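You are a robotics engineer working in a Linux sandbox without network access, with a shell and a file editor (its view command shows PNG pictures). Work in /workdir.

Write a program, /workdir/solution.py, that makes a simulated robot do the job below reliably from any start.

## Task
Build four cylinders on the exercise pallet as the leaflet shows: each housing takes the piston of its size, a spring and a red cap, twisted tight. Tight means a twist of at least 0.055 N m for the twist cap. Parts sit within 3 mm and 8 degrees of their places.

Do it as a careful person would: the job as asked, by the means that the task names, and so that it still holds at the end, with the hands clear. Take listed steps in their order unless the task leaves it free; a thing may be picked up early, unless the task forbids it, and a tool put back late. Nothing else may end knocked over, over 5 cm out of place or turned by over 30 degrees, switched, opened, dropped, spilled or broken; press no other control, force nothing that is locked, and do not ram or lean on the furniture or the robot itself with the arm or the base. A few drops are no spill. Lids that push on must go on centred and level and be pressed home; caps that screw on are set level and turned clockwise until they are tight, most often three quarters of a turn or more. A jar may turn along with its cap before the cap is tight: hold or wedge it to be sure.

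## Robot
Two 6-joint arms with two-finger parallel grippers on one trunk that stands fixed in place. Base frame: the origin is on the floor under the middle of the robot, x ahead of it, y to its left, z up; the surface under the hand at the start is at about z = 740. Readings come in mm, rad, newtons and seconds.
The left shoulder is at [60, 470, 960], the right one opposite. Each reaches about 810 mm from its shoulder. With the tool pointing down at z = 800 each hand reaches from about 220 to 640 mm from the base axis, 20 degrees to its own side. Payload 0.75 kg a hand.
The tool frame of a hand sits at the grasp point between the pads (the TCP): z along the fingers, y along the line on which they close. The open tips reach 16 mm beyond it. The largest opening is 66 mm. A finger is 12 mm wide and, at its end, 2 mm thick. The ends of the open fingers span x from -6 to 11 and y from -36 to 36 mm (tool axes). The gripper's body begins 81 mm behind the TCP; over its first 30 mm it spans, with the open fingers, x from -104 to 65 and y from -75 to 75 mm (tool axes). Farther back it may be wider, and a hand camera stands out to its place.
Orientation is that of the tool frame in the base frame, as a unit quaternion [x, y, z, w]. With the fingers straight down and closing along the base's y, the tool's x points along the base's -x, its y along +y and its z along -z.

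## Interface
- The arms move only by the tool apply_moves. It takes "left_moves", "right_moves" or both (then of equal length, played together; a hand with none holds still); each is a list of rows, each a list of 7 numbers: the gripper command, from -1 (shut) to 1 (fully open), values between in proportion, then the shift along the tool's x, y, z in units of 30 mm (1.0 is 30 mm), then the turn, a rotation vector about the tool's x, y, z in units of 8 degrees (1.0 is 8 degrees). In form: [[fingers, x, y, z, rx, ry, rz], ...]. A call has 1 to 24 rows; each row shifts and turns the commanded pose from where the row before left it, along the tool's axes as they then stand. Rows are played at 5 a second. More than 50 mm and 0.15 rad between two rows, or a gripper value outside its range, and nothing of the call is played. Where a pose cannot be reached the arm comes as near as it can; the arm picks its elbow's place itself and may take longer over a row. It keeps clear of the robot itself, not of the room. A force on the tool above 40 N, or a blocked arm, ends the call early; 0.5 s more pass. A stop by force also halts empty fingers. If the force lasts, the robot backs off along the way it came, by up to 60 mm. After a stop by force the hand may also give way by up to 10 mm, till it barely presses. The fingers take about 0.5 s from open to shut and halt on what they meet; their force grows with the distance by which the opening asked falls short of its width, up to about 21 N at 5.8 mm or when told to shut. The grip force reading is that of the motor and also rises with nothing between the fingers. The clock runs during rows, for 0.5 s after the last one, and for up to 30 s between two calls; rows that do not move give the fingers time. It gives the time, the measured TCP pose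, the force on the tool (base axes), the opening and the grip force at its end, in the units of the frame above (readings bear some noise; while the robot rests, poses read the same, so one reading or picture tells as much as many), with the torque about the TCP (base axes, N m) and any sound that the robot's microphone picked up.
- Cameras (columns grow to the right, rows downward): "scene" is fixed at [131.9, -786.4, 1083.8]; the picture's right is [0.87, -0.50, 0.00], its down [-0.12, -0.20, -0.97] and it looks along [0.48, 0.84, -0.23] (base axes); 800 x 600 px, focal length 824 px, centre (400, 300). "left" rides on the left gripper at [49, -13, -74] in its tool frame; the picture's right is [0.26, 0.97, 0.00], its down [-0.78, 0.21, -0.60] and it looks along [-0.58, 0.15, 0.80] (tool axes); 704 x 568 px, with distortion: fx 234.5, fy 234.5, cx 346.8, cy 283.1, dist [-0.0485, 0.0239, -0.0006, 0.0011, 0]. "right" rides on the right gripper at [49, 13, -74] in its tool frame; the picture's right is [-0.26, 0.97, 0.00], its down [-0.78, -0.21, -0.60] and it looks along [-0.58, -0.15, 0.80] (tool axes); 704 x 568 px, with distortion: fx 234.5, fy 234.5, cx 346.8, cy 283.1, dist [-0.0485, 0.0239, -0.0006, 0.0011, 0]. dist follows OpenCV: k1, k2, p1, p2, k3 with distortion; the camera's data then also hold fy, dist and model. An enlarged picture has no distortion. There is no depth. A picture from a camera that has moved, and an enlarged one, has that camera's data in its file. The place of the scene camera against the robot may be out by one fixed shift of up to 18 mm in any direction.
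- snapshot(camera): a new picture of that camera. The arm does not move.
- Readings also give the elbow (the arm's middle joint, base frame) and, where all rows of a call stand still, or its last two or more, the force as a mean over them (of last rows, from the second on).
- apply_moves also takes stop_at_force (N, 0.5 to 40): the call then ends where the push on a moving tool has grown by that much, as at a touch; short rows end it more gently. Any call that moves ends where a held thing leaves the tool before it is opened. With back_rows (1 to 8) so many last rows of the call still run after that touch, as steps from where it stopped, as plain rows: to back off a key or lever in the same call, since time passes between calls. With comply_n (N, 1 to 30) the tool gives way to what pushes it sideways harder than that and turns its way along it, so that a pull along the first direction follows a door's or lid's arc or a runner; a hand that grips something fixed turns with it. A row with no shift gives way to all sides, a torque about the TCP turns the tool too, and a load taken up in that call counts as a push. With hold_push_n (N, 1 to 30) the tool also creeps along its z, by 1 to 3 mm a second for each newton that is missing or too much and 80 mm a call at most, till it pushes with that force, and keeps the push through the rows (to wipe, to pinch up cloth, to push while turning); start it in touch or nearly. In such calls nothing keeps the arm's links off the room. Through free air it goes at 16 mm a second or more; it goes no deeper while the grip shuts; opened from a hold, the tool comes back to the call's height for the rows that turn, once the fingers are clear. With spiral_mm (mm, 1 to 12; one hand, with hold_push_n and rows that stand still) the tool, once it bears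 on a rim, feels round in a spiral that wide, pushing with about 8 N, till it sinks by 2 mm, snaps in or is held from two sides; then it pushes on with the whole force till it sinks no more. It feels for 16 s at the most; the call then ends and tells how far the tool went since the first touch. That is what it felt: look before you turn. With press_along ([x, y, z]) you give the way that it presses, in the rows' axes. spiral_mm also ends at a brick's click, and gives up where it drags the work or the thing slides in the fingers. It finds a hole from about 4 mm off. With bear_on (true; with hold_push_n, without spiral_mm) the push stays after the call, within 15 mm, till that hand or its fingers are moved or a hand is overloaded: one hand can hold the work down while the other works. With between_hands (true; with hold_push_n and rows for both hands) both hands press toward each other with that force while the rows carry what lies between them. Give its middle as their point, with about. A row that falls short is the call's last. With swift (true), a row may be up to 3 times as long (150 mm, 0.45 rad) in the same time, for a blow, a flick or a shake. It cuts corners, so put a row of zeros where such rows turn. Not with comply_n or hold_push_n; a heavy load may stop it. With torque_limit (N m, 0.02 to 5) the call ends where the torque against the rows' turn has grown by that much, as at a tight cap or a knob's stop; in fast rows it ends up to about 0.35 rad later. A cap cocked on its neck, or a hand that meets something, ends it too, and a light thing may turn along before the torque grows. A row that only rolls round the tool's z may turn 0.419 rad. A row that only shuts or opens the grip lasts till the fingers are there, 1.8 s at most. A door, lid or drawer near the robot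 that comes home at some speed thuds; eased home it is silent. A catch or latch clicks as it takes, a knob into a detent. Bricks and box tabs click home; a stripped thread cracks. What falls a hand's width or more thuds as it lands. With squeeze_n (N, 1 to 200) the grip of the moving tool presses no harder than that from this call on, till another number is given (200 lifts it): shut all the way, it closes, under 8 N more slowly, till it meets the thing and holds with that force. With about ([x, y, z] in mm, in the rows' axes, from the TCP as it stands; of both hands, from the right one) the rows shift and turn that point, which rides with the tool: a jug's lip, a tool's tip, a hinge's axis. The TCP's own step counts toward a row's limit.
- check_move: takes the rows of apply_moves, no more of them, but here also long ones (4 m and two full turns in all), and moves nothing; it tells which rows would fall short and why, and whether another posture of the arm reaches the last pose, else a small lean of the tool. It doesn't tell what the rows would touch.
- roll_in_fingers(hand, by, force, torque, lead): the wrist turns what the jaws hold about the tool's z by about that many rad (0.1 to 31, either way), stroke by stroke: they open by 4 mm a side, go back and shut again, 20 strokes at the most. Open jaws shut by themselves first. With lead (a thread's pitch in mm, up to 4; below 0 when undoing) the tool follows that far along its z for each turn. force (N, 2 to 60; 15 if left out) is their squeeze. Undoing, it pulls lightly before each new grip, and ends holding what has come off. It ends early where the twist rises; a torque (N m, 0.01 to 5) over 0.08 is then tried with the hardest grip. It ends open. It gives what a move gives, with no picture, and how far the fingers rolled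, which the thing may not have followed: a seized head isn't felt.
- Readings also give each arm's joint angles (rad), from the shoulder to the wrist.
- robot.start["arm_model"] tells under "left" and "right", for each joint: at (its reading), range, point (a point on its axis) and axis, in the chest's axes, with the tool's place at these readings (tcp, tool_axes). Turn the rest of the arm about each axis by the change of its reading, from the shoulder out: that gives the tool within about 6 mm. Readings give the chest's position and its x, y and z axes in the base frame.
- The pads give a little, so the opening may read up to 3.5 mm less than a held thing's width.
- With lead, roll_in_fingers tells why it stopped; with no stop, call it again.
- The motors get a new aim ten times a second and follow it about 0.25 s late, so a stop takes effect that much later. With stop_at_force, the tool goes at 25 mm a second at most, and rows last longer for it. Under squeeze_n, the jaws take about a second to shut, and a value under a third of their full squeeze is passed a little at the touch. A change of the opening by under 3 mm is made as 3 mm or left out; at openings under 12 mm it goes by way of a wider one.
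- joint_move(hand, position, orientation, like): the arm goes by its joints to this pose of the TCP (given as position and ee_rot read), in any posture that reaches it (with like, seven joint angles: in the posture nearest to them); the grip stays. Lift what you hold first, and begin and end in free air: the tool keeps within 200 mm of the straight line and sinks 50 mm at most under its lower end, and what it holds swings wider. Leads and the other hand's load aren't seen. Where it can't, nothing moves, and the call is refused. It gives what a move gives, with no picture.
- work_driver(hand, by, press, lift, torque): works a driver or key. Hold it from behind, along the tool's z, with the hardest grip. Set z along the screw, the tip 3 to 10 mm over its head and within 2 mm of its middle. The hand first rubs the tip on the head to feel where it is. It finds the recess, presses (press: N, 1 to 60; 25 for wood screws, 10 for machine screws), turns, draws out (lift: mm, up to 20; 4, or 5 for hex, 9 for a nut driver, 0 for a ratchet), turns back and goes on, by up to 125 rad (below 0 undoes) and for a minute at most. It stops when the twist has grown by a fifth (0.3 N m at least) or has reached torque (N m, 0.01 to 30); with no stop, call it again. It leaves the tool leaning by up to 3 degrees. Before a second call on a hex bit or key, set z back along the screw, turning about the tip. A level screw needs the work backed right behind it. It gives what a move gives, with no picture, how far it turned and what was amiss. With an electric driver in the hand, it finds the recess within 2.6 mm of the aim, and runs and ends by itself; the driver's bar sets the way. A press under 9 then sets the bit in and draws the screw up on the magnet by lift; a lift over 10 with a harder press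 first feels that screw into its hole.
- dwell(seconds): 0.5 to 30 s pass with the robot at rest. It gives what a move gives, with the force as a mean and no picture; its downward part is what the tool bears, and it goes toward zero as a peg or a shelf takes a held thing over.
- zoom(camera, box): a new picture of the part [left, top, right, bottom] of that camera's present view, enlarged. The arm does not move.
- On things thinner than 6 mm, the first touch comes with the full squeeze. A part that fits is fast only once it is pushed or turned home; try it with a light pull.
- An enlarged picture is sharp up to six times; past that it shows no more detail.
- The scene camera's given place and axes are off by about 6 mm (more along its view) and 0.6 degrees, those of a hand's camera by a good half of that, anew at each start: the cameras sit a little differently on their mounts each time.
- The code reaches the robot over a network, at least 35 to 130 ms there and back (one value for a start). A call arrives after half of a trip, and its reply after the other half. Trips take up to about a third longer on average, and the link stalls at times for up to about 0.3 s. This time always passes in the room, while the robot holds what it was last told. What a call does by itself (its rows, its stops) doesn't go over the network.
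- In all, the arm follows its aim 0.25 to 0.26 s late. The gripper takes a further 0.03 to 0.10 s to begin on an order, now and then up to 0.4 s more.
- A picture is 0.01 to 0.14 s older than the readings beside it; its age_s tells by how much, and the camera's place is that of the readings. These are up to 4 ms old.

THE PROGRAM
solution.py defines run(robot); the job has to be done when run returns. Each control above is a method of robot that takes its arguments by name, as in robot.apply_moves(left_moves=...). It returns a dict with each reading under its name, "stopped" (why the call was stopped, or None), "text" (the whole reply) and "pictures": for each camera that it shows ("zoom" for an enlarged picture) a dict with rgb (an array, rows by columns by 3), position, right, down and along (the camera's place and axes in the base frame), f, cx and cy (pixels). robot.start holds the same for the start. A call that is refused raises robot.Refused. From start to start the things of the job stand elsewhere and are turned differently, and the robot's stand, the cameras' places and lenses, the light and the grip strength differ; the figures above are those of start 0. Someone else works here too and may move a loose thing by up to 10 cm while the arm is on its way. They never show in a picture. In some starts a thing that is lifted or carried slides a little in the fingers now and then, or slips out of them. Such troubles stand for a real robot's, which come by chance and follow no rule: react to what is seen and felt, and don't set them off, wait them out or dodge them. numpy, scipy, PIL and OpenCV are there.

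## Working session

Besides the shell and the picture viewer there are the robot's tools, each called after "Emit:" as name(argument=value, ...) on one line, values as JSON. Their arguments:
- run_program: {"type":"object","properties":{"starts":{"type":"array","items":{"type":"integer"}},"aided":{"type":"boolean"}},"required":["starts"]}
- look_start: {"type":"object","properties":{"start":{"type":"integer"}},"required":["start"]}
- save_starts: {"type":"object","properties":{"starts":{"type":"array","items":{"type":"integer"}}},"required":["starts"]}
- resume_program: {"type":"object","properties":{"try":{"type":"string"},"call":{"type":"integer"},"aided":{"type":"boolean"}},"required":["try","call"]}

Start 0 reads:
time_s: 0.0
left_position: [352.3, 224.6, 1066.9]
left_ee_rot: [0.001, 1.0, 0.005, -0.006]
left_force: [-0.2, 0.6, -0.3]
left_ft_torque: [0.03, 0.01, 0.0]
left_width: 66.0
left_gripper_force: 0.0
left_joint angles: [0.698, 0.086, 0.0, 1.443, 0.0, 1.628, 0.695]
left_elbow: [125.1, 415.1, 1254.1]
right_position: [349.7, -43.5, 977.0]
right_ee_rot: [-0.002, 1.0, -0.008, -0.005]
right_force: [0.1, 0.0, 0.7]
right_ft_torque: [-0.02, 0.01, -0.02]
right_width: 66.0
right_gripper_force: 0.1
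right_joint angles: [0.974, 0.604, 0.0, 0.955, 0.002, 1.602, 0.969]
right_elbow: [182.9, -289.2, 1173.1]
chest position: [0.1, 0.0, 959.8]
chest axes: [[1.0, -0.0002, 0.0], [0.0002, 1.0, 0.0], [0.0, 0.0, 1.0]]
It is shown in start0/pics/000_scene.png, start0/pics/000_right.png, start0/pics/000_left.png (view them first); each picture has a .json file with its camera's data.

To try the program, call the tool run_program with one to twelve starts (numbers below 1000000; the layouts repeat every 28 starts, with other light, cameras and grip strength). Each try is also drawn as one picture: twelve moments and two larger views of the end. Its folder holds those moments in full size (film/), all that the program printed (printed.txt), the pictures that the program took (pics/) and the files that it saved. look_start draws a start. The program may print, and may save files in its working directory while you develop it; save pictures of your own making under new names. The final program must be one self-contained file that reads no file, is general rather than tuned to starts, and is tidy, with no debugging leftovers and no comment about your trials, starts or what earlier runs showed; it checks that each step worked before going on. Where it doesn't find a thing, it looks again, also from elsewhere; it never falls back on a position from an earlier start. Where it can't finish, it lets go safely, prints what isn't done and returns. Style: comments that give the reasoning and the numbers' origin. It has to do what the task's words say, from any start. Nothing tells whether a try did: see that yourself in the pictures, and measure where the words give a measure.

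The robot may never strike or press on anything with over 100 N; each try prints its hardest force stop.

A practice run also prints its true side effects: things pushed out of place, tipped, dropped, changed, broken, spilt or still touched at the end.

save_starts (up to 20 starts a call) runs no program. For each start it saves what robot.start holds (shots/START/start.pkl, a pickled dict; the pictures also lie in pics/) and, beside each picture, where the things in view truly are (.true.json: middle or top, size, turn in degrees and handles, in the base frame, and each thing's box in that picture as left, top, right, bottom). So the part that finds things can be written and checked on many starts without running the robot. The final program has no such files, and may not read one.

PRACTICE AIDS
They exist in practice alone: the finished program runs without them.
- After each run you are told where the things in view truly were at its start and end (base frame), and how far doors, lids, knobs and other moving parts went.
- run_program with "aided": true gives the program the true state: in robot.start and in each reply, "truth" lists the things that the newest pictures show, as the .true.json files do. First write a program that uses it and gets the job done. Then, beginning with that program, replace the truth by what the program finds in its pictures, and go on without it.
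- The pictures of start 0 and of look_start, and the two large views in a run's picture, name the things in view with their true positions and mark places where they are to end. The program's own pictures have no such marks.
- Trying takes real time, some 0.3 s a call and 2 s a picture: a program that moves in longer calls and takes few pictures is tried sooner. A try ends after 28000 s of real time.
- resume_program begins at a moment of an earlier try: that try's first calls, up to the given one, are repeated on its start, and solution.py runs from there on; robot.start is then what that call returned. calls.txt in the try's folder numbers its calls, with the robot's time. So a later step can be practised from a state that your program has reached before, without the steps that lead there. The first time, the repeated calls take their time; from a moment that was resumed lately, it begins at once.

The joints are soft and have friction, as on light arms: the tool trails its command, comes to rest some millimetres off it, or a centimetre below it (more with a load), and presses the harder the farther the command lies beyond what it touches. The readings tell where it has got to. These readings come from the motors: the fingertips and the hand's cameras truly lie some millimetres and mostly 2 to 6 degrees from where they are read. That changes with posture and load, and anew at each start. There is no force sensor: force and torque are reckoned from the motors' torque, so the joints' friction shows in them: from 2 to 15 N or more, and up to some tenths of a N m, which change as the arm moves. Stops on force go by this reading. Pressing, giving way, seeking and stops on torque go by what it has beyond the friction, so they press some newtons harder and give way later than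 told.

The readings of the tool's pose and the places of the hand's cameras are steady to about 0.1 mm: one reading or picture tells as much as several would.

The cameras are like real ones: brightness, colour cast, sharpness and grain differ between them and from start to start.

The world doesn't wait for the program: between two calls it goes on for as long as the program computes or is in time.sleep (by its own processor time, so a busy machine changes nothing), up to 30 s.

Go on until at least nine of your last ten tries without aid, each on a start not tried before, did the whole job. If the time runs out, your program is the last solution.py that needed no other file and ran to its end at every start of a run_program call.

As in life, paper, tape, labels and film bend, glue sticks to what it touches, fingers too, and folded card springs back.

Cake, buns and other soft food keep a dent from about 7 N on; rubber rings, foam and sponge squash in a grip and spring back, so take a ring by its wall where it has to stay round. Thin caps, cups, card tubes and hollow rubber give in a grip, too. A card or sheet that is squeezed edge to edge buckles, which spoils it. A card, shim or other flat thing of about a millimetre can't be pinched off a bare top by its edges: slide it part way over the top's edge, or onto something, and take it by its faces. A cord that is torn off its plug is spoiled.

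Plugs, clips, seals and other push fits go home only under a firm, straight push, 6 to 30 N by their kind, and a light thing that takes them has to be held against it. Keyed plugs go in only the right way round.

```bash
cd /workdir; ls -laR . | head -50; nproc; free -g; python3 -c "import cv2, numpy, scipy; print(cv2.__version__, numpy.__version__, scipy.__version__)"
```

```text
.:
total 16
drwxr-xr-x  4 agent agent 4096 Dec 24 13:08 .
drwxr-xr-x 22 root  root  4096 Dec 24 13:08 ..
drwxr-xr-x  2 agent agent 4096 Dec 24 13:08 pics
drwxr-xr-x  3 agent agent 4096 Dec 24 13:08 start0

./pics:
total 8
drwxr-xr-x 2 agent agent 4096 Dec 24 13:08 .
drwxr-xr-x 4 agent agent 4096 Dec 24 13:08 ..

./start0:
total 12
drwxr-xr-x 3 agent agent 4096 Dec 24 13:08 .
drwxr-xr-x 4 agent agent 4096 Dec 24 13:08 ..
drwxr-xr-x 2 agent agent 4096 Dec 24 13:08 pics

./start0/pics:
total 1568
drwxr-xr-x 2 agent agent   4096 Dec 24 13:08 .
drwxr-xr-x 3 agent agent   4096 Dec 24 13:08 ..
-rw-r--r-- 1 agent agent    274 Jan  1  1970 000_left.json
-rw-r--r-- 1 agent agent 448534 Jan  1  1970 000_left.png
-rw-r--r-- 1 agent agent    277 Jan  1  1970 000_right.json
-rw-r--r-- 1 agent agent 538221 Jan  1  1970 000_right.png
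-rw-r--r-- 1 agent agent    197 Jan  1  1970 000_scene.json
-rw-r--r-- 1 agent agent 592811 Jan  1  1970 000_scene.png
2
               total        used        free      shared  buff/cache   available
Mem:               3           0           3           0           0           3
Swap:              0           0           0
4.12.0 2.3.5 1.16.1
```

View /workdir/start0/pics/000_scene.png

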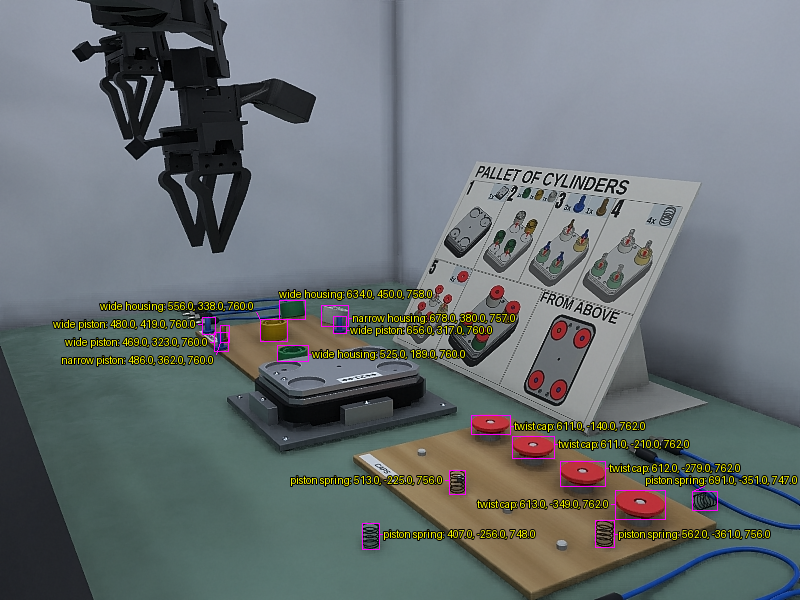

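View /workdir/start0/pics/000_right.png

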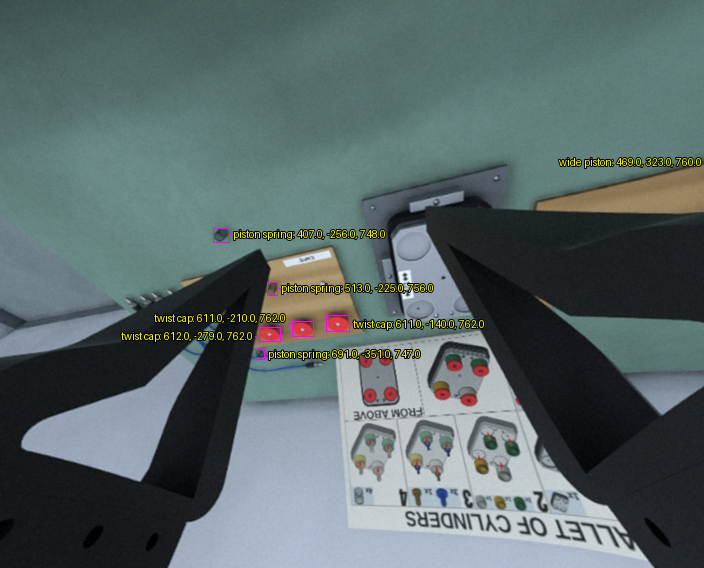

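View /workdir/start0/pics/000_left.png

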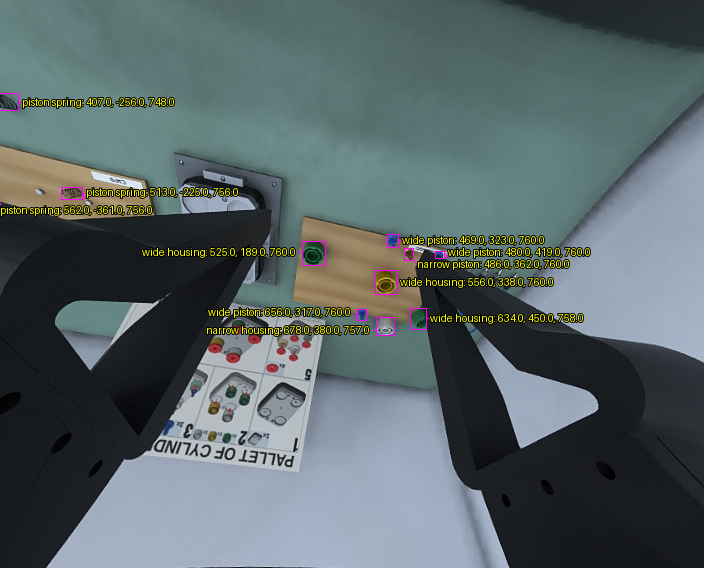

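Emit:
save_starts(starts=[0,1,2,3,4,5,6,7,8,9,10,11,12,13])

```text
shots/0: start.pkl, pics/000_scene.true.json, pics/000_right.true.json, pics/000_left.true.json
shots/1: start.pkl, pics/000_scene.true.json, pics/000_right.true.json, pics/000_left.true.json
shots/2: start.pkl, pics/000_scene.true.json, pics/000_right.true.json, pics/000_left.true.json
shots/3: start.pkl, pics/000_scene.true.json, pics/000_right.true.json, pics/000_left.true.json
shots/4: start.pkl, pics/000_scene.true.json, pics/000_right.true.json, pics/000_left.true.json
shots/5: start.pkl, pics/000_scene.true.json, pics/000_right.true.json, pics/000_left.true.json
shots/6: start.pkl, pics/000_scene.true.json, pics/000_right.true.json, pics/000_left.true.json
shots/7: start.pkl, pics/000_scene.true.json, pics/000_right.true.json, pics/000_left.true.json
shots/8: start.pkl, pics/000_scene.true.json, pics/000_right.true.json, pics/000_left.true.json
shots/9: start.pkl, pics/000_scene.true.json, pics/000_right.true.json, pics/000_left.true.json
shots/10: start.pkl, pics/000_scene.true.json, pics/000_right.true.json, pics/000_left.true.json
shots/11: start.pkl, pics/000_scene.true.json, pics/000_right.true.json, pics/000_left.true.json
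shots/12: start.pkl, pics/000_scene.true.json, pics/000_right.true.json, pics/000_left.true.json
shots/13: start.pkl, pics/000_scene.true.json, pics/000_right.true.json, pics/000_left.true.json
```

```bash
cd /workdir; cat start0/pics/*.json; ls -R shots | head -30; python3 -c "
import pickle
d=pickle.load(open('shots/0/start.pkl','rb'))
for k,v in d.items():
    if k=='pictures':
        for c,p in v.items(): print(c,{a:(b if a!='rgb' else b.shape) for a,b in p.items()})
    else: print(k,v)
"; cat shots/0/pics/*scene.true.json
```

```text
{"position": [304.7, 213.0, 1141.2], "right": [-0.2537, 0.9672, 0.012], "down": [0.7818, 0.1977, 0.5914], "along": [0.5696, 0.1593, -0.8064], "f": 234.5, "cx": 346.8, "cy": 283.1, "fy": 234.5, "dist": [-0.0485, 0.0239, -0.0006, 0.0011, 0], "model": "radial", "age_s": 0.135}{"position": [301.4, -30.1, 1051.7], "right": [0.2525, 0.9675, -0.0167], "down": [0.7816, -0.1938, 0.5929], "along": [0.5704, -0.1628, -0.8051], "f": 234.5, "cx": 346.8, "cy": 283.1, "fy": 234.5, "dist": [-0.0485, 0.0239, -0.0006, 0.0011, 0], "model": "radial", "age_s": 0.131}{"position": [131.9, -786.4, 1083.8], "right": [0.8682, -0.4963, 0.0], "down": [-0.1154, -0.2018, -0.9726], "along": [0.4827, 0.8444, -0.2325], "f": 824.2, "cx": 400.0, "cy": 300.0, "age_s": 0.111}shots:
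0
1
10
11
12
13
2
3
4
5
6
7
8
9

shots/0:
pics
start.pkl

shots/0/pics:
000_left.json
000_left.png
000_left.true.json
000_right.json
000_right.png
000_right.true.json
000_scene.json
000_scene.png
000_scene.true.json
stopped None
text time_s: 0.0
left_position: [352.3, 224.6, 1066.9]
left_ee_rot: [0.001, 1.0, 0.005, -0.006]
left_force: [-0.2, 0.6, -0.3]
left_ft_torque: [0.03, 0.01, 0.0]
left_width: 66.0
left_gripper_force: 0.0
left_joint angles: [0.698, 0.086, 0.0, 1.443, 0.0, 1.628, 0.695]
left_elbow: [125.1, 415.1, 1254.1]
right_position: [349.7, -43.5, 977.0]
right_ee_rot: [-0.002, 1.0, -0.008, -0.005]
right_force: [0.1, 0.0, 0.7]
right_ft_torque: [-0.02, 0.01, -0.02]
right_width: 66.0
right_gripper_force: 0.1
right_joint angles: [0.974, 0.604, 0.0, 0.955, 0.002, 1.602, 0.969]
right_elbow: [182.9, -289.2, 1173.1]
chest position: [0.1, 0.0, 959.8]
chest axes: [[1.0, -0.0002, 0.0], [0.0002, 1.0, 0.0], [0.0, 0.0, 1.0]]
time_s 0.0
left_position [352.3, 224.6, 1066.9]
left_ee_rot [0.001, 1.0, 0.005, -0.006]
left_force [-0.2, 0.6, -0.3]
left_ft_torque [0.03, 0.01, 0.0]
left_width 66.0
left_gripper_force 0.0
left_joint angles [0.698, 0.086, 0.0, 1.443, 0.0, 1.628, 0.695]
left_elbow [125.1, 415.1, 1254.1]
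right_position [349.7, -43.5, 977.0]
right_ee_rot [-0.002, 1.0, -0.008, -0.005]
right_force [0.1, 0.0, 0.7]
right_ft_torque [-0.02, 0.01, -0.02]
right_width 66.0
right_gripper_force 0.1
right_joint angles [0.974, 0.604, 0.0, 0.955, 0.002, 1.602, 0.969]
right_elbow [182.9, -289.2, 1173.1]
chest position [0.1, 0.0, 959.8]
chest axes [[1.0, -0.0002, 0.0], [0.0002, 1.0, 0.0], [0.0, 0.0, 1.0]]
scene {'position': array([ 131.9, -786.4, 1083.8]), 'right': array([ 0.8682, -0.4963,  0.    ]), 'down': array([-0.1154, -0.2018, -0.9726]), 'along': array([ 0.4827,  0.8444, -0.2325]), 'f': 824.2, 'cx': 400.0, 'cy': 300.0, 'age_s': 0.111, 'rgb': (600, 800, 3)}
right {'position': array([ 301.4,  -30.1, 1051.7]), 'right': array([ 0.2525,  0.9675, -0.0167]), 'down': array([ 0.7816, -0.1938,  0.5929]), 'along': array([ 0.5704, -0.1628, -0.8051]), 'f': 234.5, 'cx': 346.8, 'cy': 283.1, 'fy': 234.5, 'dist': array([-0.0485,  0.0239, -0.0006,  0.0011,  0.    ]), 'model': 'radial', 'age_s': 0.131, 'rgb': (568, 704, 3)}
left {'position': array([ 304.7,  213. , 1141.2]), 'right': array([-0.2537,  0.9672,  0.012 ]), 'down': array([0.7818, 0.1977, 0.5914]), 'along': array([ 0.5696,  0.1593, -0.8064]), 'f': 234.5, 'cx': 346.8, 'cy': 283.1, 'fy': 234.5, 'dist': array([-0.0485,  0.0239, -0.0006,  0.0011,  0.    ]), 'model': 'radial', 'age_s': 0.135, 'rgb': (568, 704, 3)}
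arm_model {'left': {'at': [0.69831, 0.08482, 0.0, 1.44409, 0.00035, 1.62857, 0.69499], 'range': [[-3.05433, 3.05433], [-1.81514, 1.22173], [0.0, 0.0], [0.03491, 3.10669], [-3.05433, 3.05433], [-1.8326, 2.19911], [-3.05433, 3.05433]], 'point': [[60.0, 470.0, -48.0], [60.0, 470.0, 0.0], [60.0, 470.0, 0.0], [124.9, 415.5, 293.9], [278.0, 287.1, 302.3], [354.5, 222.8, 306.5], [353.2, 223.9, 201.7]], 'axis': [[0.0, 0.0, -1.0], [0.6429, 0.766, 0.0], [0.0, 0.0, 0.0], [0.6429, 0.766, 0.0], [-0.7653, 0.6423, -0.042], [0.6429, 0.766, -0.0003], [0.0124, -0.0099, 0.9999]], 'slides': [False, False, False, False, False, False, False], 'tcp': [352.1, 224.8, 106.8], 'tool_axes': [[-0.9999, 0.0023, 0.0116], [0.0025, 0.9999, 0.0099], [-0.0116, 0.0099, -0.9999]]}, 'right': {'at': [0.97372, 0.60388, 0.0, 0.95557, 0.00122, 1.60134, 0.96953], 'range': [[-3.05433, 3.05433], [-1.81514, 1.22173], [0.0, 0.0], [0.03491, 3.10669], [-3.05433, 3.05433], [-1.8326, 2.19911], [-3.05433, 3.05433]], 'point': [[60.0, -470.0, -48.1], [60.0, -470.0, 0.0], [60.0, -470.0, 0.0], [183.3, -288.6, 213.1], [295.8, -123.2, 215.4], [352.0, -40.5, 216.5], [350.8, -42.1, 111.8]], 'axis': [[0.0, 0.0, 1.0], [-0.827, 0.5622, 0.0], [0.0, 0.0, 0.0], [-0.827, 0.5622, 0.0], [0.5622, 0.8269, 0.0114], [-0.827, 0.5622, 0.0012], [-0.0118, -0.0152, -0.9998]], 'slides': [False, False, False, False, False, False, False], 'tcp': [349.7, -43.6, 16.8], 'tool_axes': [[-0.9999, -0.0034, 0.0111], [-0.0036, 0.9999, -0.0152], [-0.011, -0.0152, -0.9998]]}}
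{"time_s": 0.0, "things": [{"name": "narrow housing", "centre": [678.0, 380.0, 757.0], "size": [40.0, 40.0, 25.0], "yaw": -113.0, "tilt": 16, "foot_top_z": [738.0, 777.0], "box": [321, 305, 348, 326]}, {"name": "narrow piston", "centre": [486.0, 362.0, 760.0], "size": [16.0, 16.0, 24.0], "yaw": -126.0, "tilt": 0, "foot_top_z": [748.0, 772.0], "box": [220, 325, 229, 342]}, {"name": "piston spring", "centre": [691.0, -351.0, 747.0], "size": [14.0, 14.0, 17.0], "yaw": -92.0, "tilt": 90, "foot_top_z": [740.0, 755.0], "box": [692, 491, 717, 510]}, {"name": "wide housing", "centre": [556.0, 338.0, 760.0], "size": [40.0, 40.0, 25.0], "yaw": -47.0, "tilt": 0, "foot_top_z": [748.0, 773.0], "box": [260, 319, 287, 341]}, {"name": "wide piston", "centre": [480.0, 419.0, 760.0], "size": [20.0, 19.0, 24.0], "yaw": 178.0, "tilt": 0, "foot_top_z": [748.0, 772.0], "box": [202, 317, 215, 334]}, {"name": "piston spring", "centre": [562.0, -361.0, 756.0], "size": [14.0, 14.0, 17.0], "yaw": 169.0, "tilt": 0, "foot_top_z": [748.0, 765.0], "box": [595, 520, 614, 547]}, {"name": "wide housing", "centre": [634.0, 450.0, 758.0], "size": [40.0, 40.0, 25.0], "yaw": -96.0, "tilt": 18, "foot_top_z": [739.0, 776.0], "box": [279, 300, 305, 319]}, {"name": "wide piston", "centre": [469.0, 323.0, 760.0], "size": [20.0, 19.0, 24.0], "yaw": 77.0, "tilt": 0, "foot_top_z": [748.0, 772.0], "box": [214, 332, 228, 351]}, {"name": "piston spring", "centre": [407.0, -256.0, 748.0], "size": [14.0, 14.0, 17.0], "yaw": -173.0, "tilt": 0, "foot_top_z": [740.0, 757.0], "box": [362, 523, 379, 549]}, {"name": "wide housing", "centre": [525.0, 189.0, 760.0], "size": [40.0, 40.0, 25.0], "yaw": -11.0, "tilt": 0, "foot_top_z": [748.0, 773.0], "box": [277, 345, 308, 361]}, {"name": "wide piston", "centre": [656.0, 317.0, 760.0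], "size": [20.0, 19.0, 24.0], "yaw": -78.0, "tilt": 0, "foot_top_z": [748.0, 772.0], "box": [333, 316, 346, 333]}, {"name": "piston spring", "centre": [513.0, -225.0, 756.0], "size": [14.0, 14.0, 17.0], "yaw": 100.0, "tilt": 0, "foot_top_z": [748.0, 765.0], "box": [449, 470, 465, 494]}, {"name": "twist cap", "centre": [611.0, -140.0, 762.0], "size": [40.0, 40.0, 8.0], "yaw": -89.0, "tilt": 0, "foot_top_z": [758.0, 766.0], "box": [471, 415, 510, 434]}, {"name": "twist cap", "centre": [611.0, -210.0, 762.0], "size": [40.0, 40.0, 8.0], "yaw": -64.0, "tilt": 0, "foot_top_z": [758.0, 766.0], "box": [512, 436, 554, 458]}, {"name": "twist cap", "centre": [612.0, -279.0, 762.0], "size": [40.0, 40.0, 8.0], "yaw": -39.0, "tilt": 0, "foot_top_z": [758.0, 766.0], "box": [560, 461, 605, 486]}, {"name": "twist cap", "centre": [613.0, -349.0, 762.0], "size": [40.0, 40.0, 8.0], "yaw": -14.0, "tilt": 0, "foot_top_z": [758.0, 766.0], "box": [615, 490, 665, 519]}]}
```

```bash
cd /workdir; cat > montage.py <<'EOF'
import sys, cv2, numpy as np
def montage(files, out, cols=3, w=None):
    ims=[cv2.imread(f) if isinstance(f,str) else f for f in files]
    if w: ims=[cv2.resize(i,(w,int(i.shape[0]*w/i.shape[1])),interpolation=cv2.INTER_AREA if w<i.shape[1] else cv2.INTER_CUBIC) for i in ims]
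    H=max(i.shape[0] for i in ims); W=max(i.shape[1] for i in ims)
    rows=(len(ims)+cols-1)//cols
    M=np.zeros((rows*H,cols*W,3),np.uint8)
    for k,i in enumerate(ims):
        r,c=divmod(k,cols); M[r*H:r*H+i.shape[0],c*W:c*W+i.shape[1]]=i
    cv2.imwrite(out,M)
if __name__=='__main__':
    montage(sys.argv[4:],sys.argv[1],int(sys.argv[2]),int(sys.argv[3]) or None)
EOF
mkdir -p v; python3 montage.py v/m1.png 2 0 shots/{1,2,3,4}/pics/000_scene.png; python3 montage.py v/m2.png 2 0 shots/{5,6,7,8}/pics/000_scene.png
```

```text
(no output)
```

View /workdir/v/m1.png

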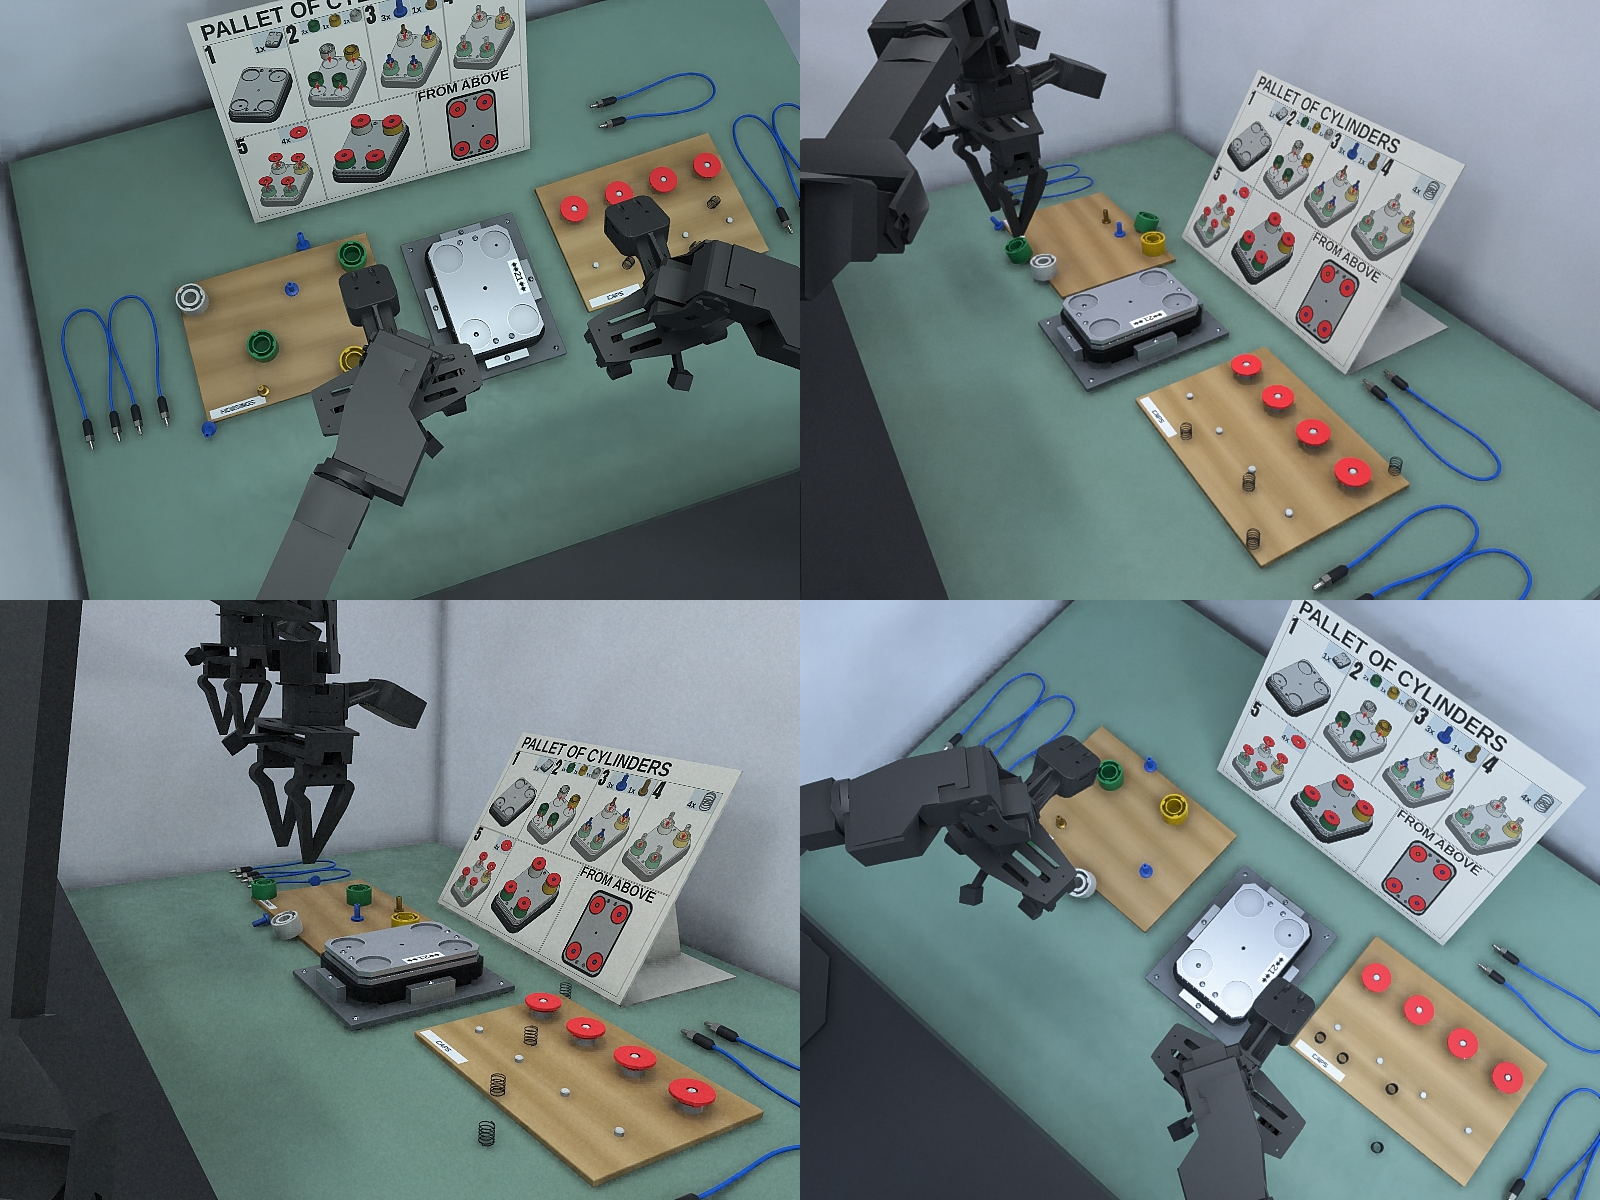

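View /workdir/v/m2.png

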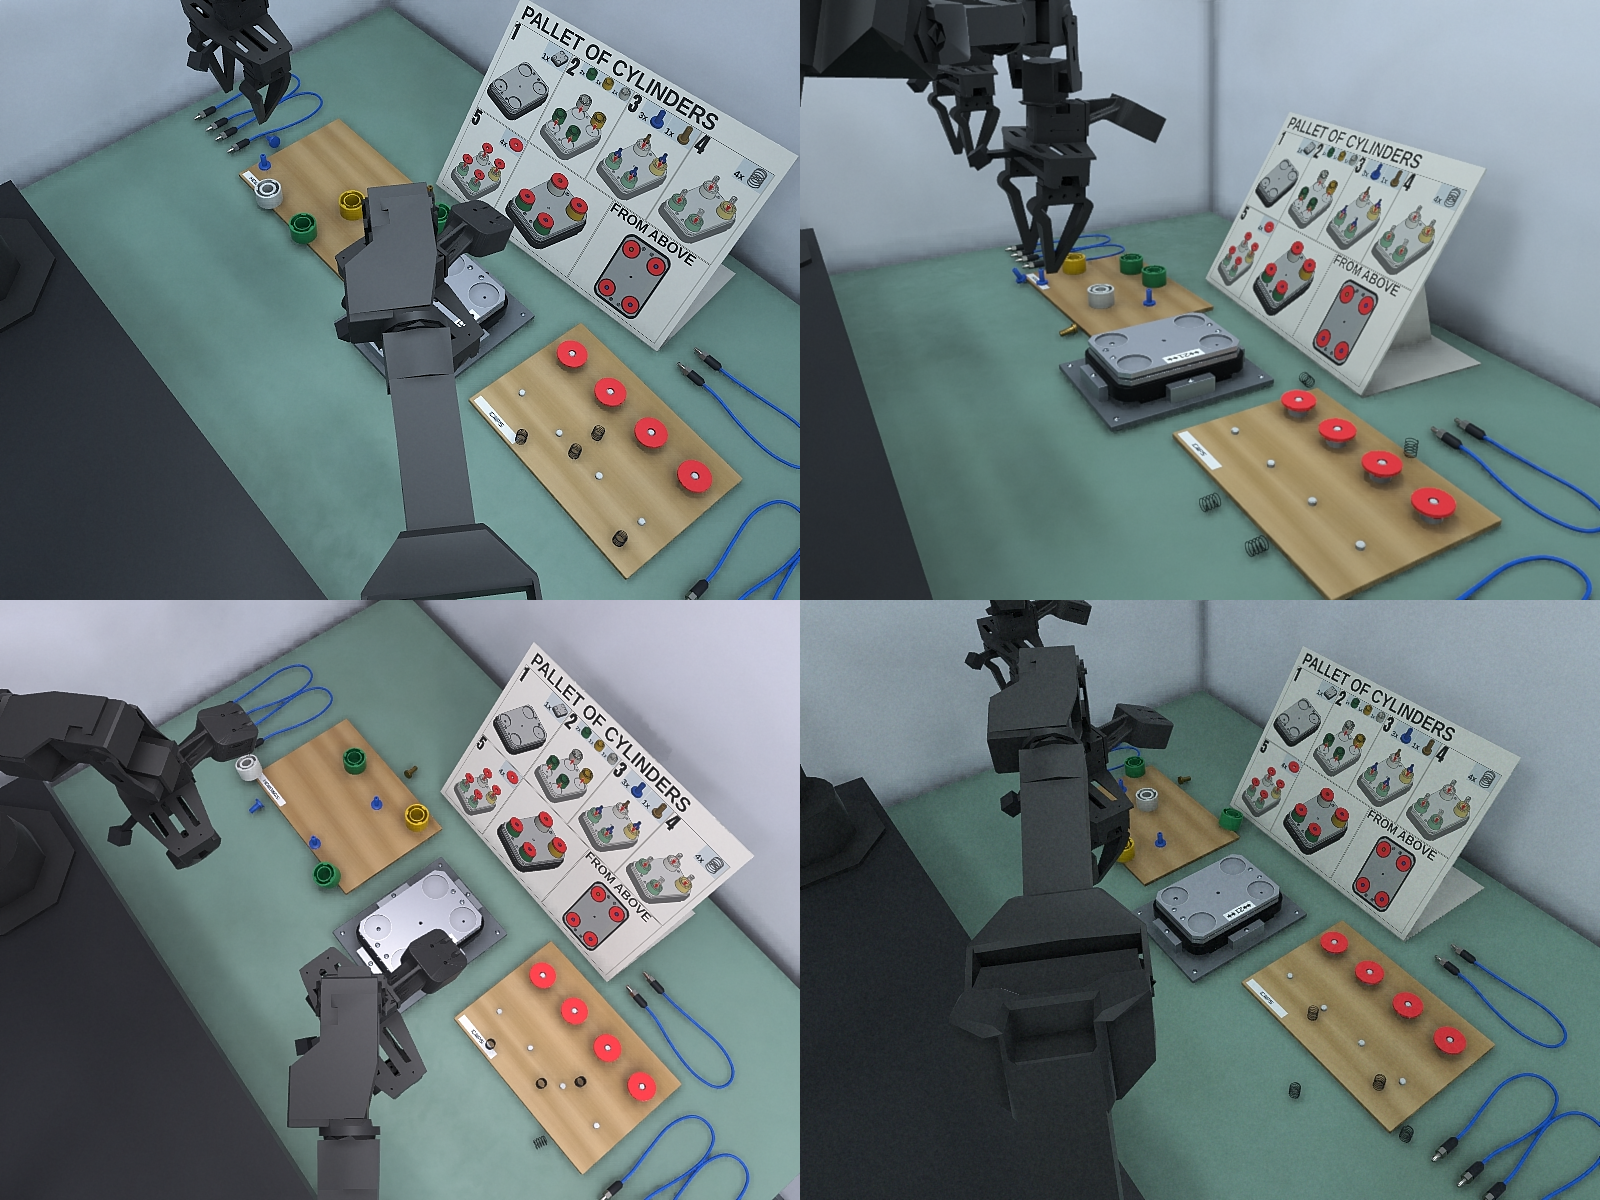

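Emit:
save_starts(starts=[14,15,16,17,18,19,20,21,22,23,24,25,26,27])

```text
shots/14: start.pkl, pics/000_scene.true.json, pics/000_right.true.json, pics/000_left.true.json
shots/15: start.pkl, pics/000_scene.true.json, pics/000_right.true.json, pics/000_left.true.json
shots/16: start.pkl, pics/000_scene.true.json, pics/000_right.true.json, pics/000_left.true.json
shots/17: start.pkl, pics/000_scene.true.json, pics/000_right.true.json, pics/000_left.true.json
shots/18: start.pkl, pics/000_scene.true.json, pics/000_right.true.json, pics/000_left.true.json
shots/19: start.pkl, pics/000_scene.true.json, pics/000_right.true.json, pics/000_left.true.json
shots/20: start.pkl, pics/000_scene.true.json, pics/000_right.true.json, pics/000_left.true.json
shots/21: start.pkl, pics/000_scene.true.json, pics/000_right.true.json, pics/000_left.true.json
shots/22: start.pkl, pics/000_scene.true.json, pics/000_right.true.json, pics/000_left.true.json
shots/23: start.pkl, pics/000_scene.true.json, pics/000_right.true.json, pics/000_left.true.json
shots/24: start.pkl, pics/000_scene.true.json, pics/000_right.true.json, pics/000_left.true.json
shots/25: start.pkl, pics/000_scene.true.json, pics/000_right.true.json, pics/000_left.true.json
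shots/26: start.pkl, pics/000_scene.true.json, pics/000_right.true.json, pics/000_left.true.json
shots/27: start.pkl, pics/000_scene.true.json, pics/000_right.true.json, pics/000_left.true.json
```

```bash
cd /workdir; cat > lst.py <<'EOF'
import json,glob,pickle,sys
for s in range(28):
    th={}
    for f in glob.glob(f'shots/{s}/pics/*.true.json'):
        for t in json.load(open(f))['things']:
            th[(t['name'],tuple(t['centre']))]=t
    d=pickle.load(open(f'shots/{s}/start.pkl','rb'))
    print(s,'L',d['left_position'],'R',d['right_position'],'chest',d['chest position'], 'cam',d['pictures']['scene']['position'])
    for nm in sorted(set(k[0] for k in th)):
        print('   ',nm[:14].ljust(14),' '.join(f"({t['centre'][0]:.0f},{t['centre'][1]:.0f},{t['centre'][2]:.0f}{'' if t['tilt']<2 else ' T%d'%t['tilt']})" for k,t in sorted(th.items()) if k[0]==nm))
EOF
python3 lst.py
```

```text
0 L [352.3, 224.6, 1066.9] R [349.7, -43.5, 977.0] chest [0.1, 0.0, 959.8] cam [ 131.9 -786.4 1083.8]
    narrow housing (678,380,757 T16)
    narrow piston  (486,362,760)
    piston spring  (407,-256,748) (513,-225,756) (562,-361,756) (691,-351,747 T90)
    twist cap      (611,-210,762) (611,-140,762) (612,-279,762) (613,-349,762)
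    wide housing   (525,189,760) (556,338,760) (634,450,758 T18)
    wide piston    (469,323,760) (480,419,760) (656,317,760)
1 L [363.1, 206.0, 1003.5] R [349.6, -48.5, 1013.5] chest [0.0, -0.0, 959.9] cam [ 239.3  236.6 1783.7]
    narrow housing (635,418,760)
    narrow piston  (485,358,760)
    piston spring  (483,-233,756) (498,-277,756) (504,-177,756) (553,-330,756)
    twist cap      (602,-132,762) (604,-201,762) (606,-271,762) (608,-341,762)
    wide housing   (483,230,760) (542,342,760) (629,190,760)
    wide piston    (454,440,755 T31) (612,284,760) (677,251,755 T28)
2 L [396.8, 238.5, 999.1] R [347.0, -61.6, 1035.8] chest [0.1, -0.0, 960.0] cam [ 176.6 -700.2 1378.5]
    narrow housing (467,232,760)
    narrow piston  (621,329,760)
    piston spring  (457,-351,756) (476,-187,756) (495,-289,756) (646,-358,756)
    twist cap      (595,-343,762) (597,-273,762) (598,-204,762) (599,-134,762)
    wide housing   (452,307,757 T16) (645,200,760) (671,272,759 T22)
    wide piston    (453,423,755 T27) (589,133,747 T104) (621,276,760)
3 L [395.5, 247.8, 1038.8] R [337.1, -101.0, 978.6] chest [0.2, -0.0, 960.0] cam [  88.7 -744.2 1143. ]
    narrow housing (456,254,758 T18)
    narrow piston  (639,257,760)
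    piston spring  (427,-280,748) (472,-233,756) (558,-171,756) (673,-90,748)
    twist cap      (610,-335,762) (610,-265,762) (610,-195,762) (610,-126,762)
    wide housing   (483,424,760) (601,170,760) (604,324,760)
    wide piston    (438,315,747 T105) (566,253,760) (587,469,748 T99)
4 L [360.5, 211.0, 1060.7] R [340.6, -86.4, 977.7] chest [-0.0, -0.0, 960.1] cam [ 263.3 -116.3 1807.9]
    exercise palle (520,35,772)
    narrow housing (455,279,758 T18)
    narrow piston  (508,368,760)
    piston spring  (434,-257,748) (495,-155,756) (498,-116,756) (504,-228,756)
    twist cap      (610,-334,762) (610,-265,762) (610,-195,762) (610,-126,762)
    wide housing   (459,399,758 T18) (609,361,760) (628,250,760)
    wide piston    (530,221,760) (663,329,760)
5 L [415.5, 308.6, 1049.9] R [349.6, -44.7, 998.7] chest [-0.1, -0.0, 959.9] cam [ 102.2 -339.7 1637.8]
    narrow housing (472,412,760)
    narrow piston  (663,258,760)
    piston spring  (479,-279,756) (483,-118,756) (519,-173,756) (559,-175,756)
    twist cap      (601,-287,762) (605,-218,762) (610,-148,762) (614,-79,762)
    wide housing   (472,323,760) (555,312,760) (638,211,760)
    wide piston    (506,475,760) (508,241,760) (548,519,747 T105)
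6 L [351.7, 224.7, 1016.2] R [347.7, -60.0, 977.5] chest [-0.1, -0.0, 959.9] cam [ 140.2 -719.8 1209.8]
    narrow housing (534,274,760)
    narrow piston  (458,213,746 T100)
    piston spring  (442,-214,747 T90) (448,-287,747 T90) (663,-251,756) (666,-68,747 T90)
    twist cap      (610,-334,762) (610,-265,762) (610,-195,762) (610,-126,762)
    wide housing   (549,426,760) (632,377,760) (640,307,760)
    wide piston    (456,439,755 T28) (483,398,760) (597,237,760)
7 L [296.8, 192.3, 1106.8] R [335.0, -109.3, 1045.0] chest [0.1, -0.0, 960.0] cam [ 276.4 -244.2 1786.4]
    narrow housing (466,450,758 T18)
    narrow piston  (691,281,746 T100)
    piston spring  (465,-315,747 T90) (495,-167,756) (518,-255,756) (565,-287,756)
    twist cap      (624,-135,762) (625,-205,762) (626,-274,762) (628,-344,762)
    wide housing   (457,201,759 T20) (619,349,760) (637,196,760)
    wide piston    (435,383,747 T105) (476,264,760) (602,262,760)
8 L [377.4, 297.4, 1036.4] R [285.1, -43.2, 1047.6] chest [-0.2, 0.1, 960.0] cam [  80.4 -542.6 1514.1]
    narrow housing (585,333,760)
    narrow piston  (689,360,746 T100)
    piston spring  (411,-263,748) (478,-383,748) (498,-320,756) (504,-195,756)
    twist cap      (610,-334,762) (610,-265,762) (610,-195,762) (610,-126,762)
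    wide housing   (476,242,760) (624,436,760) (673,197,758 T19)
    wide piston    (469,307,760) (542,227,760) (571,401,760)
9 L [351.1, 225.3, 1004.2] R [285.7, -39.1, 1060.2] chest [0.1, 0.1, 959.9] cam [ 255.6 -711.4 1419.5]
    narrow housing (586,373,760)
    narrow piston  (487,235,760)
    piston spring  (443,-240,748) (509,-257,756) (524,-180,756) (665,-371,756)
    twist cap      (618,-344,762) (620,-274,762) (623,-205,762) (626,-135,762)
    wide housing   (484,331,760) (585,238,760) (671,418,759 T21)
    wide piston    (432,404,747 T105) (525,196,760) (604,178,760)
10 L [387.0, 312.9, 1036.3] R [283.5, -49.1, 1043.0] chest [0.1, 0.0, 959.8] cam [ 220.7  -62.6 1802.3]
    narrow housing (665,344,758 T18)
    narrow piston  (465,447,752)
    piston spring  (427,-337,748) (439,-257,748) (486,-193,756) (662,-102,756)
    twist cap      (612,-135,762) (613,-343,762) (613,-274,762) (613,-204,762)
    wide housing   (460,190,760) (567,420,760) (596,217,760)
    wide piston    (471,324,760) (502,430,760) (531,224,760)
11 L [355.2, 219.7, 1047.4] R [342.3, -86.3, 1041.5] chest [-0.0, 0.0, 960.0] cam [ 121.2 -652.9 1386.6]
    narrow housing (676,430,758 T17)
    narrow piston  (438,276,746 T100)
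    piston spring  (416,-288,748) (478,-207,756) (535,-229,756) (540,-290,756)
    twist cap      (610,-334,762) (610,-265,762) (610,-195,762) (610,-126,762)
    wide housing   (460,219,759 T24) (623,276,760) (634,365,760)
    wide piston    (524,284,760) (524,326,760) (627,186,760)
12 L [408.8, 279.1, 1026.4] R [339.7, -94.1, 1001.5] chest [0.0, 0.1, 960.0] cam [  37.7 -392.1 1615.5]
    narrow housing (471,285,760)
    narrow piston  (677,161,746 T100)
    piston spring  (456,-226,748) (530,-214,756) (562,-393,747 T90) (670,-173,756)
    twist cap      (612,-343,762) (614,-273,762) (615,-204,762) (617,-134,762)
    wide housing   (544,395,760) (579,259,760) (638,411,760)
    wide piston    (469,377,760) (477,227,760) (623,315,760)
13 L [326.2, 262.4, 1097.1] R [342.6, -80.4, 999.5] chest [-0.1, -0.1, 959.8] cam [ 237.9 -222.4 1767.1]
    narrow housing (459,401,759 T21)
    narrow piston  (548,295,760)
    piston spring  (470,-308,756) (470,-244,756) (544,-328,756) (663,-152,756)
    twist cap      (610,-131,762) (611,-200,762) (612,-340,762) (612,-270,762)
    wide housing   (470,289,760) (593,204,760) (617,433,760)
    wide piston    (434,238,747 T105) (511,234,760) (522,370,760)
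14 L [406.1, 287.8, 1030.9] R [346.7, -59.5, 977.1] chest [0.0, -0.0, 960.1] cam [  25.4 -707.  1258.6]
    narrow housing (454,283,758 T16)
    narrow piston  (479,352,760)
    piston spring  (462,-308,756) (492,-226,756) (536,-167,756) (656,-375,756)
    twist cap      (606,-352,762) (606,-283,762) (606,-213,762) (606,-143,762)
    wide housing   (480,410,760) (557,407,760) (606,307,760)
    wide piston    (611,212,760) (641,422,760) (699,332,747 T104)
15 L [309.1, 171.5, 1052.8] R [341.0, -87.6, 977.9] chest [0.1, 0.1, 959.9] cam [ 215.8 -131.4 1789.8]
    narrow housing (640,268,760)
    narrow piston  (553,278,760)
    piston spring  (463,-393,747 T90) (466,-292,756) (519,-282,756) (552,-350,756)
    twist cap      (604,-123,762) (605,-193,762) (607,-262,762) (608,-332,762)
    wide housing   (460,388,759 T23) (533,222,760) (608,344,760)
    wide piston    (434,433,747 T104) (482,198,760) (551,467,747 T105)
16 L [366.4, 259.2, 1084.3] R [279.8, -68.3, 1044.0] chest [0.1, -0.1, 959.8] cam [ 176.7 -146.7 1765.7]
    narrow housing (623,308,760)
    narrow piston  (691,430,746 T100)
    piston spring  (460,-317,756) (480,-181,756) (503,-304,756) (670,-266,747 T90)
    twist cap      (597,-126,762) (598,-335,762) (598,-266,762) (598,-196,762)
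    wide housing   (492,412,760) (503,215,760) (592,227,760)
    wide piston    (452,282,755 T30) (469,321,760) (561,338,760)
17 L [337.3, 246.6, 1089.8] R [351.9, -19.3, 1007.0] chest [-0.1, 0.0, 960.0] cam [ 259.1 -774.3 1078.7]
    narrow housing (634,345,760)
    narrow piston  (482,318,760)
    piston spring  (445,-297,747 T90) (481,-115,756) (497,-209,756) (680,-275,747 T90)
    twist cap      (610,-285,762) (610,-215,762) (610,-145,762) (610,-76,762)
    wide housing   (453,386,758 T17) (637,436,760) (664,236,760)
    wide piston    (475,466,760) (525,482,760) (593,280,760)
18 L [396.3, 337.6, 1068.1] R [344.6, -71.0, 977.3] chest [-0.0, -0.1, 960.1] cam [ 280.8 -146.1 1809.8]
    narrow housing (502,360,760)
    narrow piston  (594,382,760)
    piston spring  (472,-170,756) (499,-259,756) (502,-296,756) (527,-140,756)
    twist cap      (601,-342,762) (604,-272,762) (608,-203,762) (612,-133,762)
    wide housing   (456,274,758 T19) (477,448,759 T20) (570,445,759 T24)
    wide piston    (517,229,760) (613,163,760) (646,233,760)
19 L [364.4, 282.9, 1015.1] R [287.6, -21.8, 1061.4] chest [0.1, -0.0, 960.1] cam [ 100.6 -617.5 1419. ]
    narrow housing (677,424,758 T16)
    narrow piston  (575,334,760)
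    piston spring  (431,-230,748) (492,-283,756) (525,-195,756) (537,-163,756)
    twist cap      (610,-335,762) (610,-265,762) (610,-195,762) (610,-126,762)
    wide housing   (471,260,760) (578,451,758 T17) (624,339,760)
    wide piston    (472,200,760) (611,395,760) (646,131,747 T104)
20 L [302.8, 183.2, 1092.2] R [341.0, -87.5, 978.0] chest [-0.1, 0.0, 960.1] cam [ 213.  -109.7 1797.4]
    narrow housing (476,233,760)
    narrow piston  (538,219,760)
    piston spring  (409,-239,748) (493,-356,756) (518,-238,756) (559,-238,756)
    twist cap      (609,-339,762) (614,-270,762) (618,-200,762) (623,-131,762)
    wide housing   (519,300,760) (601,401,760) (629,331,760)
    wide piston    (475,473,747 T105) (509,352,760) (602,205,760)
21 L [447.0, 283.2, 1003.7] R [282.8, -56.9, 1042.4] chest [0.0, -0.0, 959.9] cam [ 306.4 -660.  1460.6]
    narrow housing (647,351,760)
    narrow piston  (477,212,760)
    piston spring  (413,-303,748) (525,-265,756) (561,-116,756) (685,-168,747 T90)
    twist cap      (610,-335,762) (610,-265,762) (610,-195,762) (610,-126,762)
    wide housing   (473,418,760) (650,427,760) (669,148,757 T16)
    wide piston    (489,280,760) (548,230,760) (592,427,760)
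22 L [389.6, 237.4, 1031.5] R [339.5, -94.1, 1041.0] chest [0.1, 0.0, 960.2] cam [ 234.1 -812.1 1082.3]
    narrow housing (543,267,760)
    narrow piston  (662,263,760)
    piston spring  (403,-237,748) (511,-276,756) (520,-157,756) (551,-303,756)
    twist cap      (613,-126,762) (616,-196,762) (619,-266,762) (622,-335,762)
    wide housing   (469,377,760) (481,198,760) (580,387,760)
    wide piston    (484,326,760) (625,260,760) (696,191,747 T104)
23 L [420.8, 332.2, 1031.4] R [350.3, -39.5, 977.0] chest [0.1, -0.0, 960.0] cam [  22.  -339.7 1622.2]
    narrow housing (546,386,760)
    narrow piston  (649,131,746 T100)
    piston spring  (395,-330,748) (481,-216,756) (531,-138,756) (539,-245,756)
    twist cap      (610,-335,762) (610,-265,762) (610,-195,762) (610,-126,762)
    wide housing   (454,367,758 T17) (455,434,758 T17) (615,407,760)
    wide piston    (489,292,760) (517,186,760) (676,330,755 T30)
24 L [344.6, 235.7, 1055.4] R [344.2, -73.2, 977.7] chest [0.1, 0.0, 960.0] cam [ 147.5 -407.8 1652.2]
    narrow housing (660,329,760)
    narrow piston  (673,159,752)
    piston spring  (486,-155,756) (492,-298,756) (521,-234,756) (540,-152,756)
    twist cap      (605,-129,762) (607,-199,762) (610,-268,762) (612,-338,762)
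    wide housing   (454,325,758 T17) (471,448,758 T20) (580,431,760)
    wide piston    (550,271,760) (580,195,760) (663,421,760)
25 L [337.0, 246.9, 1046.5] R [346.8, -61.1, 977.3] chest [0.0, 0.0, 960.0] cam [ 229.  -686.  1366.7]
    narrow housing (523,283,760)
    narrow piston  (688,176,746 T100)
    piston spring  (460,-237,756) (476,-367,756) (493,-125,756) (522,-217,756)
    twist cap      (597,-341,762) (599,-272,762) (601,-202,762) (603,-133,762)
    wide housing   (476,415,760) (610,196,760) (610,265,760)
    wide piston    (487,336,760) (493,194,760) (654,357,760)
26 L [308.0, 173.6, 1082.7] R [345.4, -71.2, 1039.6] chest [0.0, 0.0, 960.2] cam [ 163.4  445.1 1653.5]
    narrow housing (600,300,760)
    narrow piston  (486,313,760)
    piston spring  (420,-209,748) (489,-248,756) (540,-155,756) (560,-365,756)
    twist cap      (610,-334,762) (610,-265,762) (610,-195,762) (610,-126,762)
    wide housing   (459,251,759 T22) (600,168,760) (631,399,760)
    wide piston    (472,395,760) (478,186,760) (551,247,760)
27 L [318.0, 154.0, 1024.2] R [344.3, -72.5, 978.0] chest [-0.2, -0.0, 960.2] cam [ 300.3  241.  1774.2]
    narrow housing (455,193,758 T17)
    narrow piston  (596,406,760)
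    piston spring  (397,-304,748) (464,-390,747 T90) (481,-265,756) (554,-228,756)
    twist cap      (613,-347,762) (617,-277,762) (622,-208,762) (626,-138,762)
    wide housing   (461,308,760 T25) (540,254,760) (610,195,760)
    wide piston    (453,418,755 T30) (496,396,760) (559,380,760)
```

```bash
cd /workdir; cat > solution.py <<'EOF'
import numpy as np
def run(robot):
    print([m for m in dir(robot) if not m.startswith('_')])
    print(robot.start.keys())
    t=robot.start.get('truth'); print(t)
    for box in ([420,150,720,420],[480,170,600,290],[420,250,560,380],[220,330,460,450],[190,290,360,370],[600,470,730,560],[455,405,555,500]):
        r=robot.zoom(camera='scene',box=box)
        print(r['text']); print({k:{a:(b if a!='rgb' else b.shape) for a,b in p.items()} for k,p in r['pictures'].items()})
    r=robot.apply_moves(left_moves=[[1,0,0,0.5,0,0,0]]*4)
    print(r['text']); print(r.keys()); print(r['pictures'].keys())
    r=robot.check_move(left_moves=[[1,0,0,0.5,0,0,0]]*4)
    print(r)
    r=robot.snapshot(camera='left'); print(r['text'])
    r=robot.dwell(seconds=1); print(r['text'])
EOF
```

```text
(no output)
```

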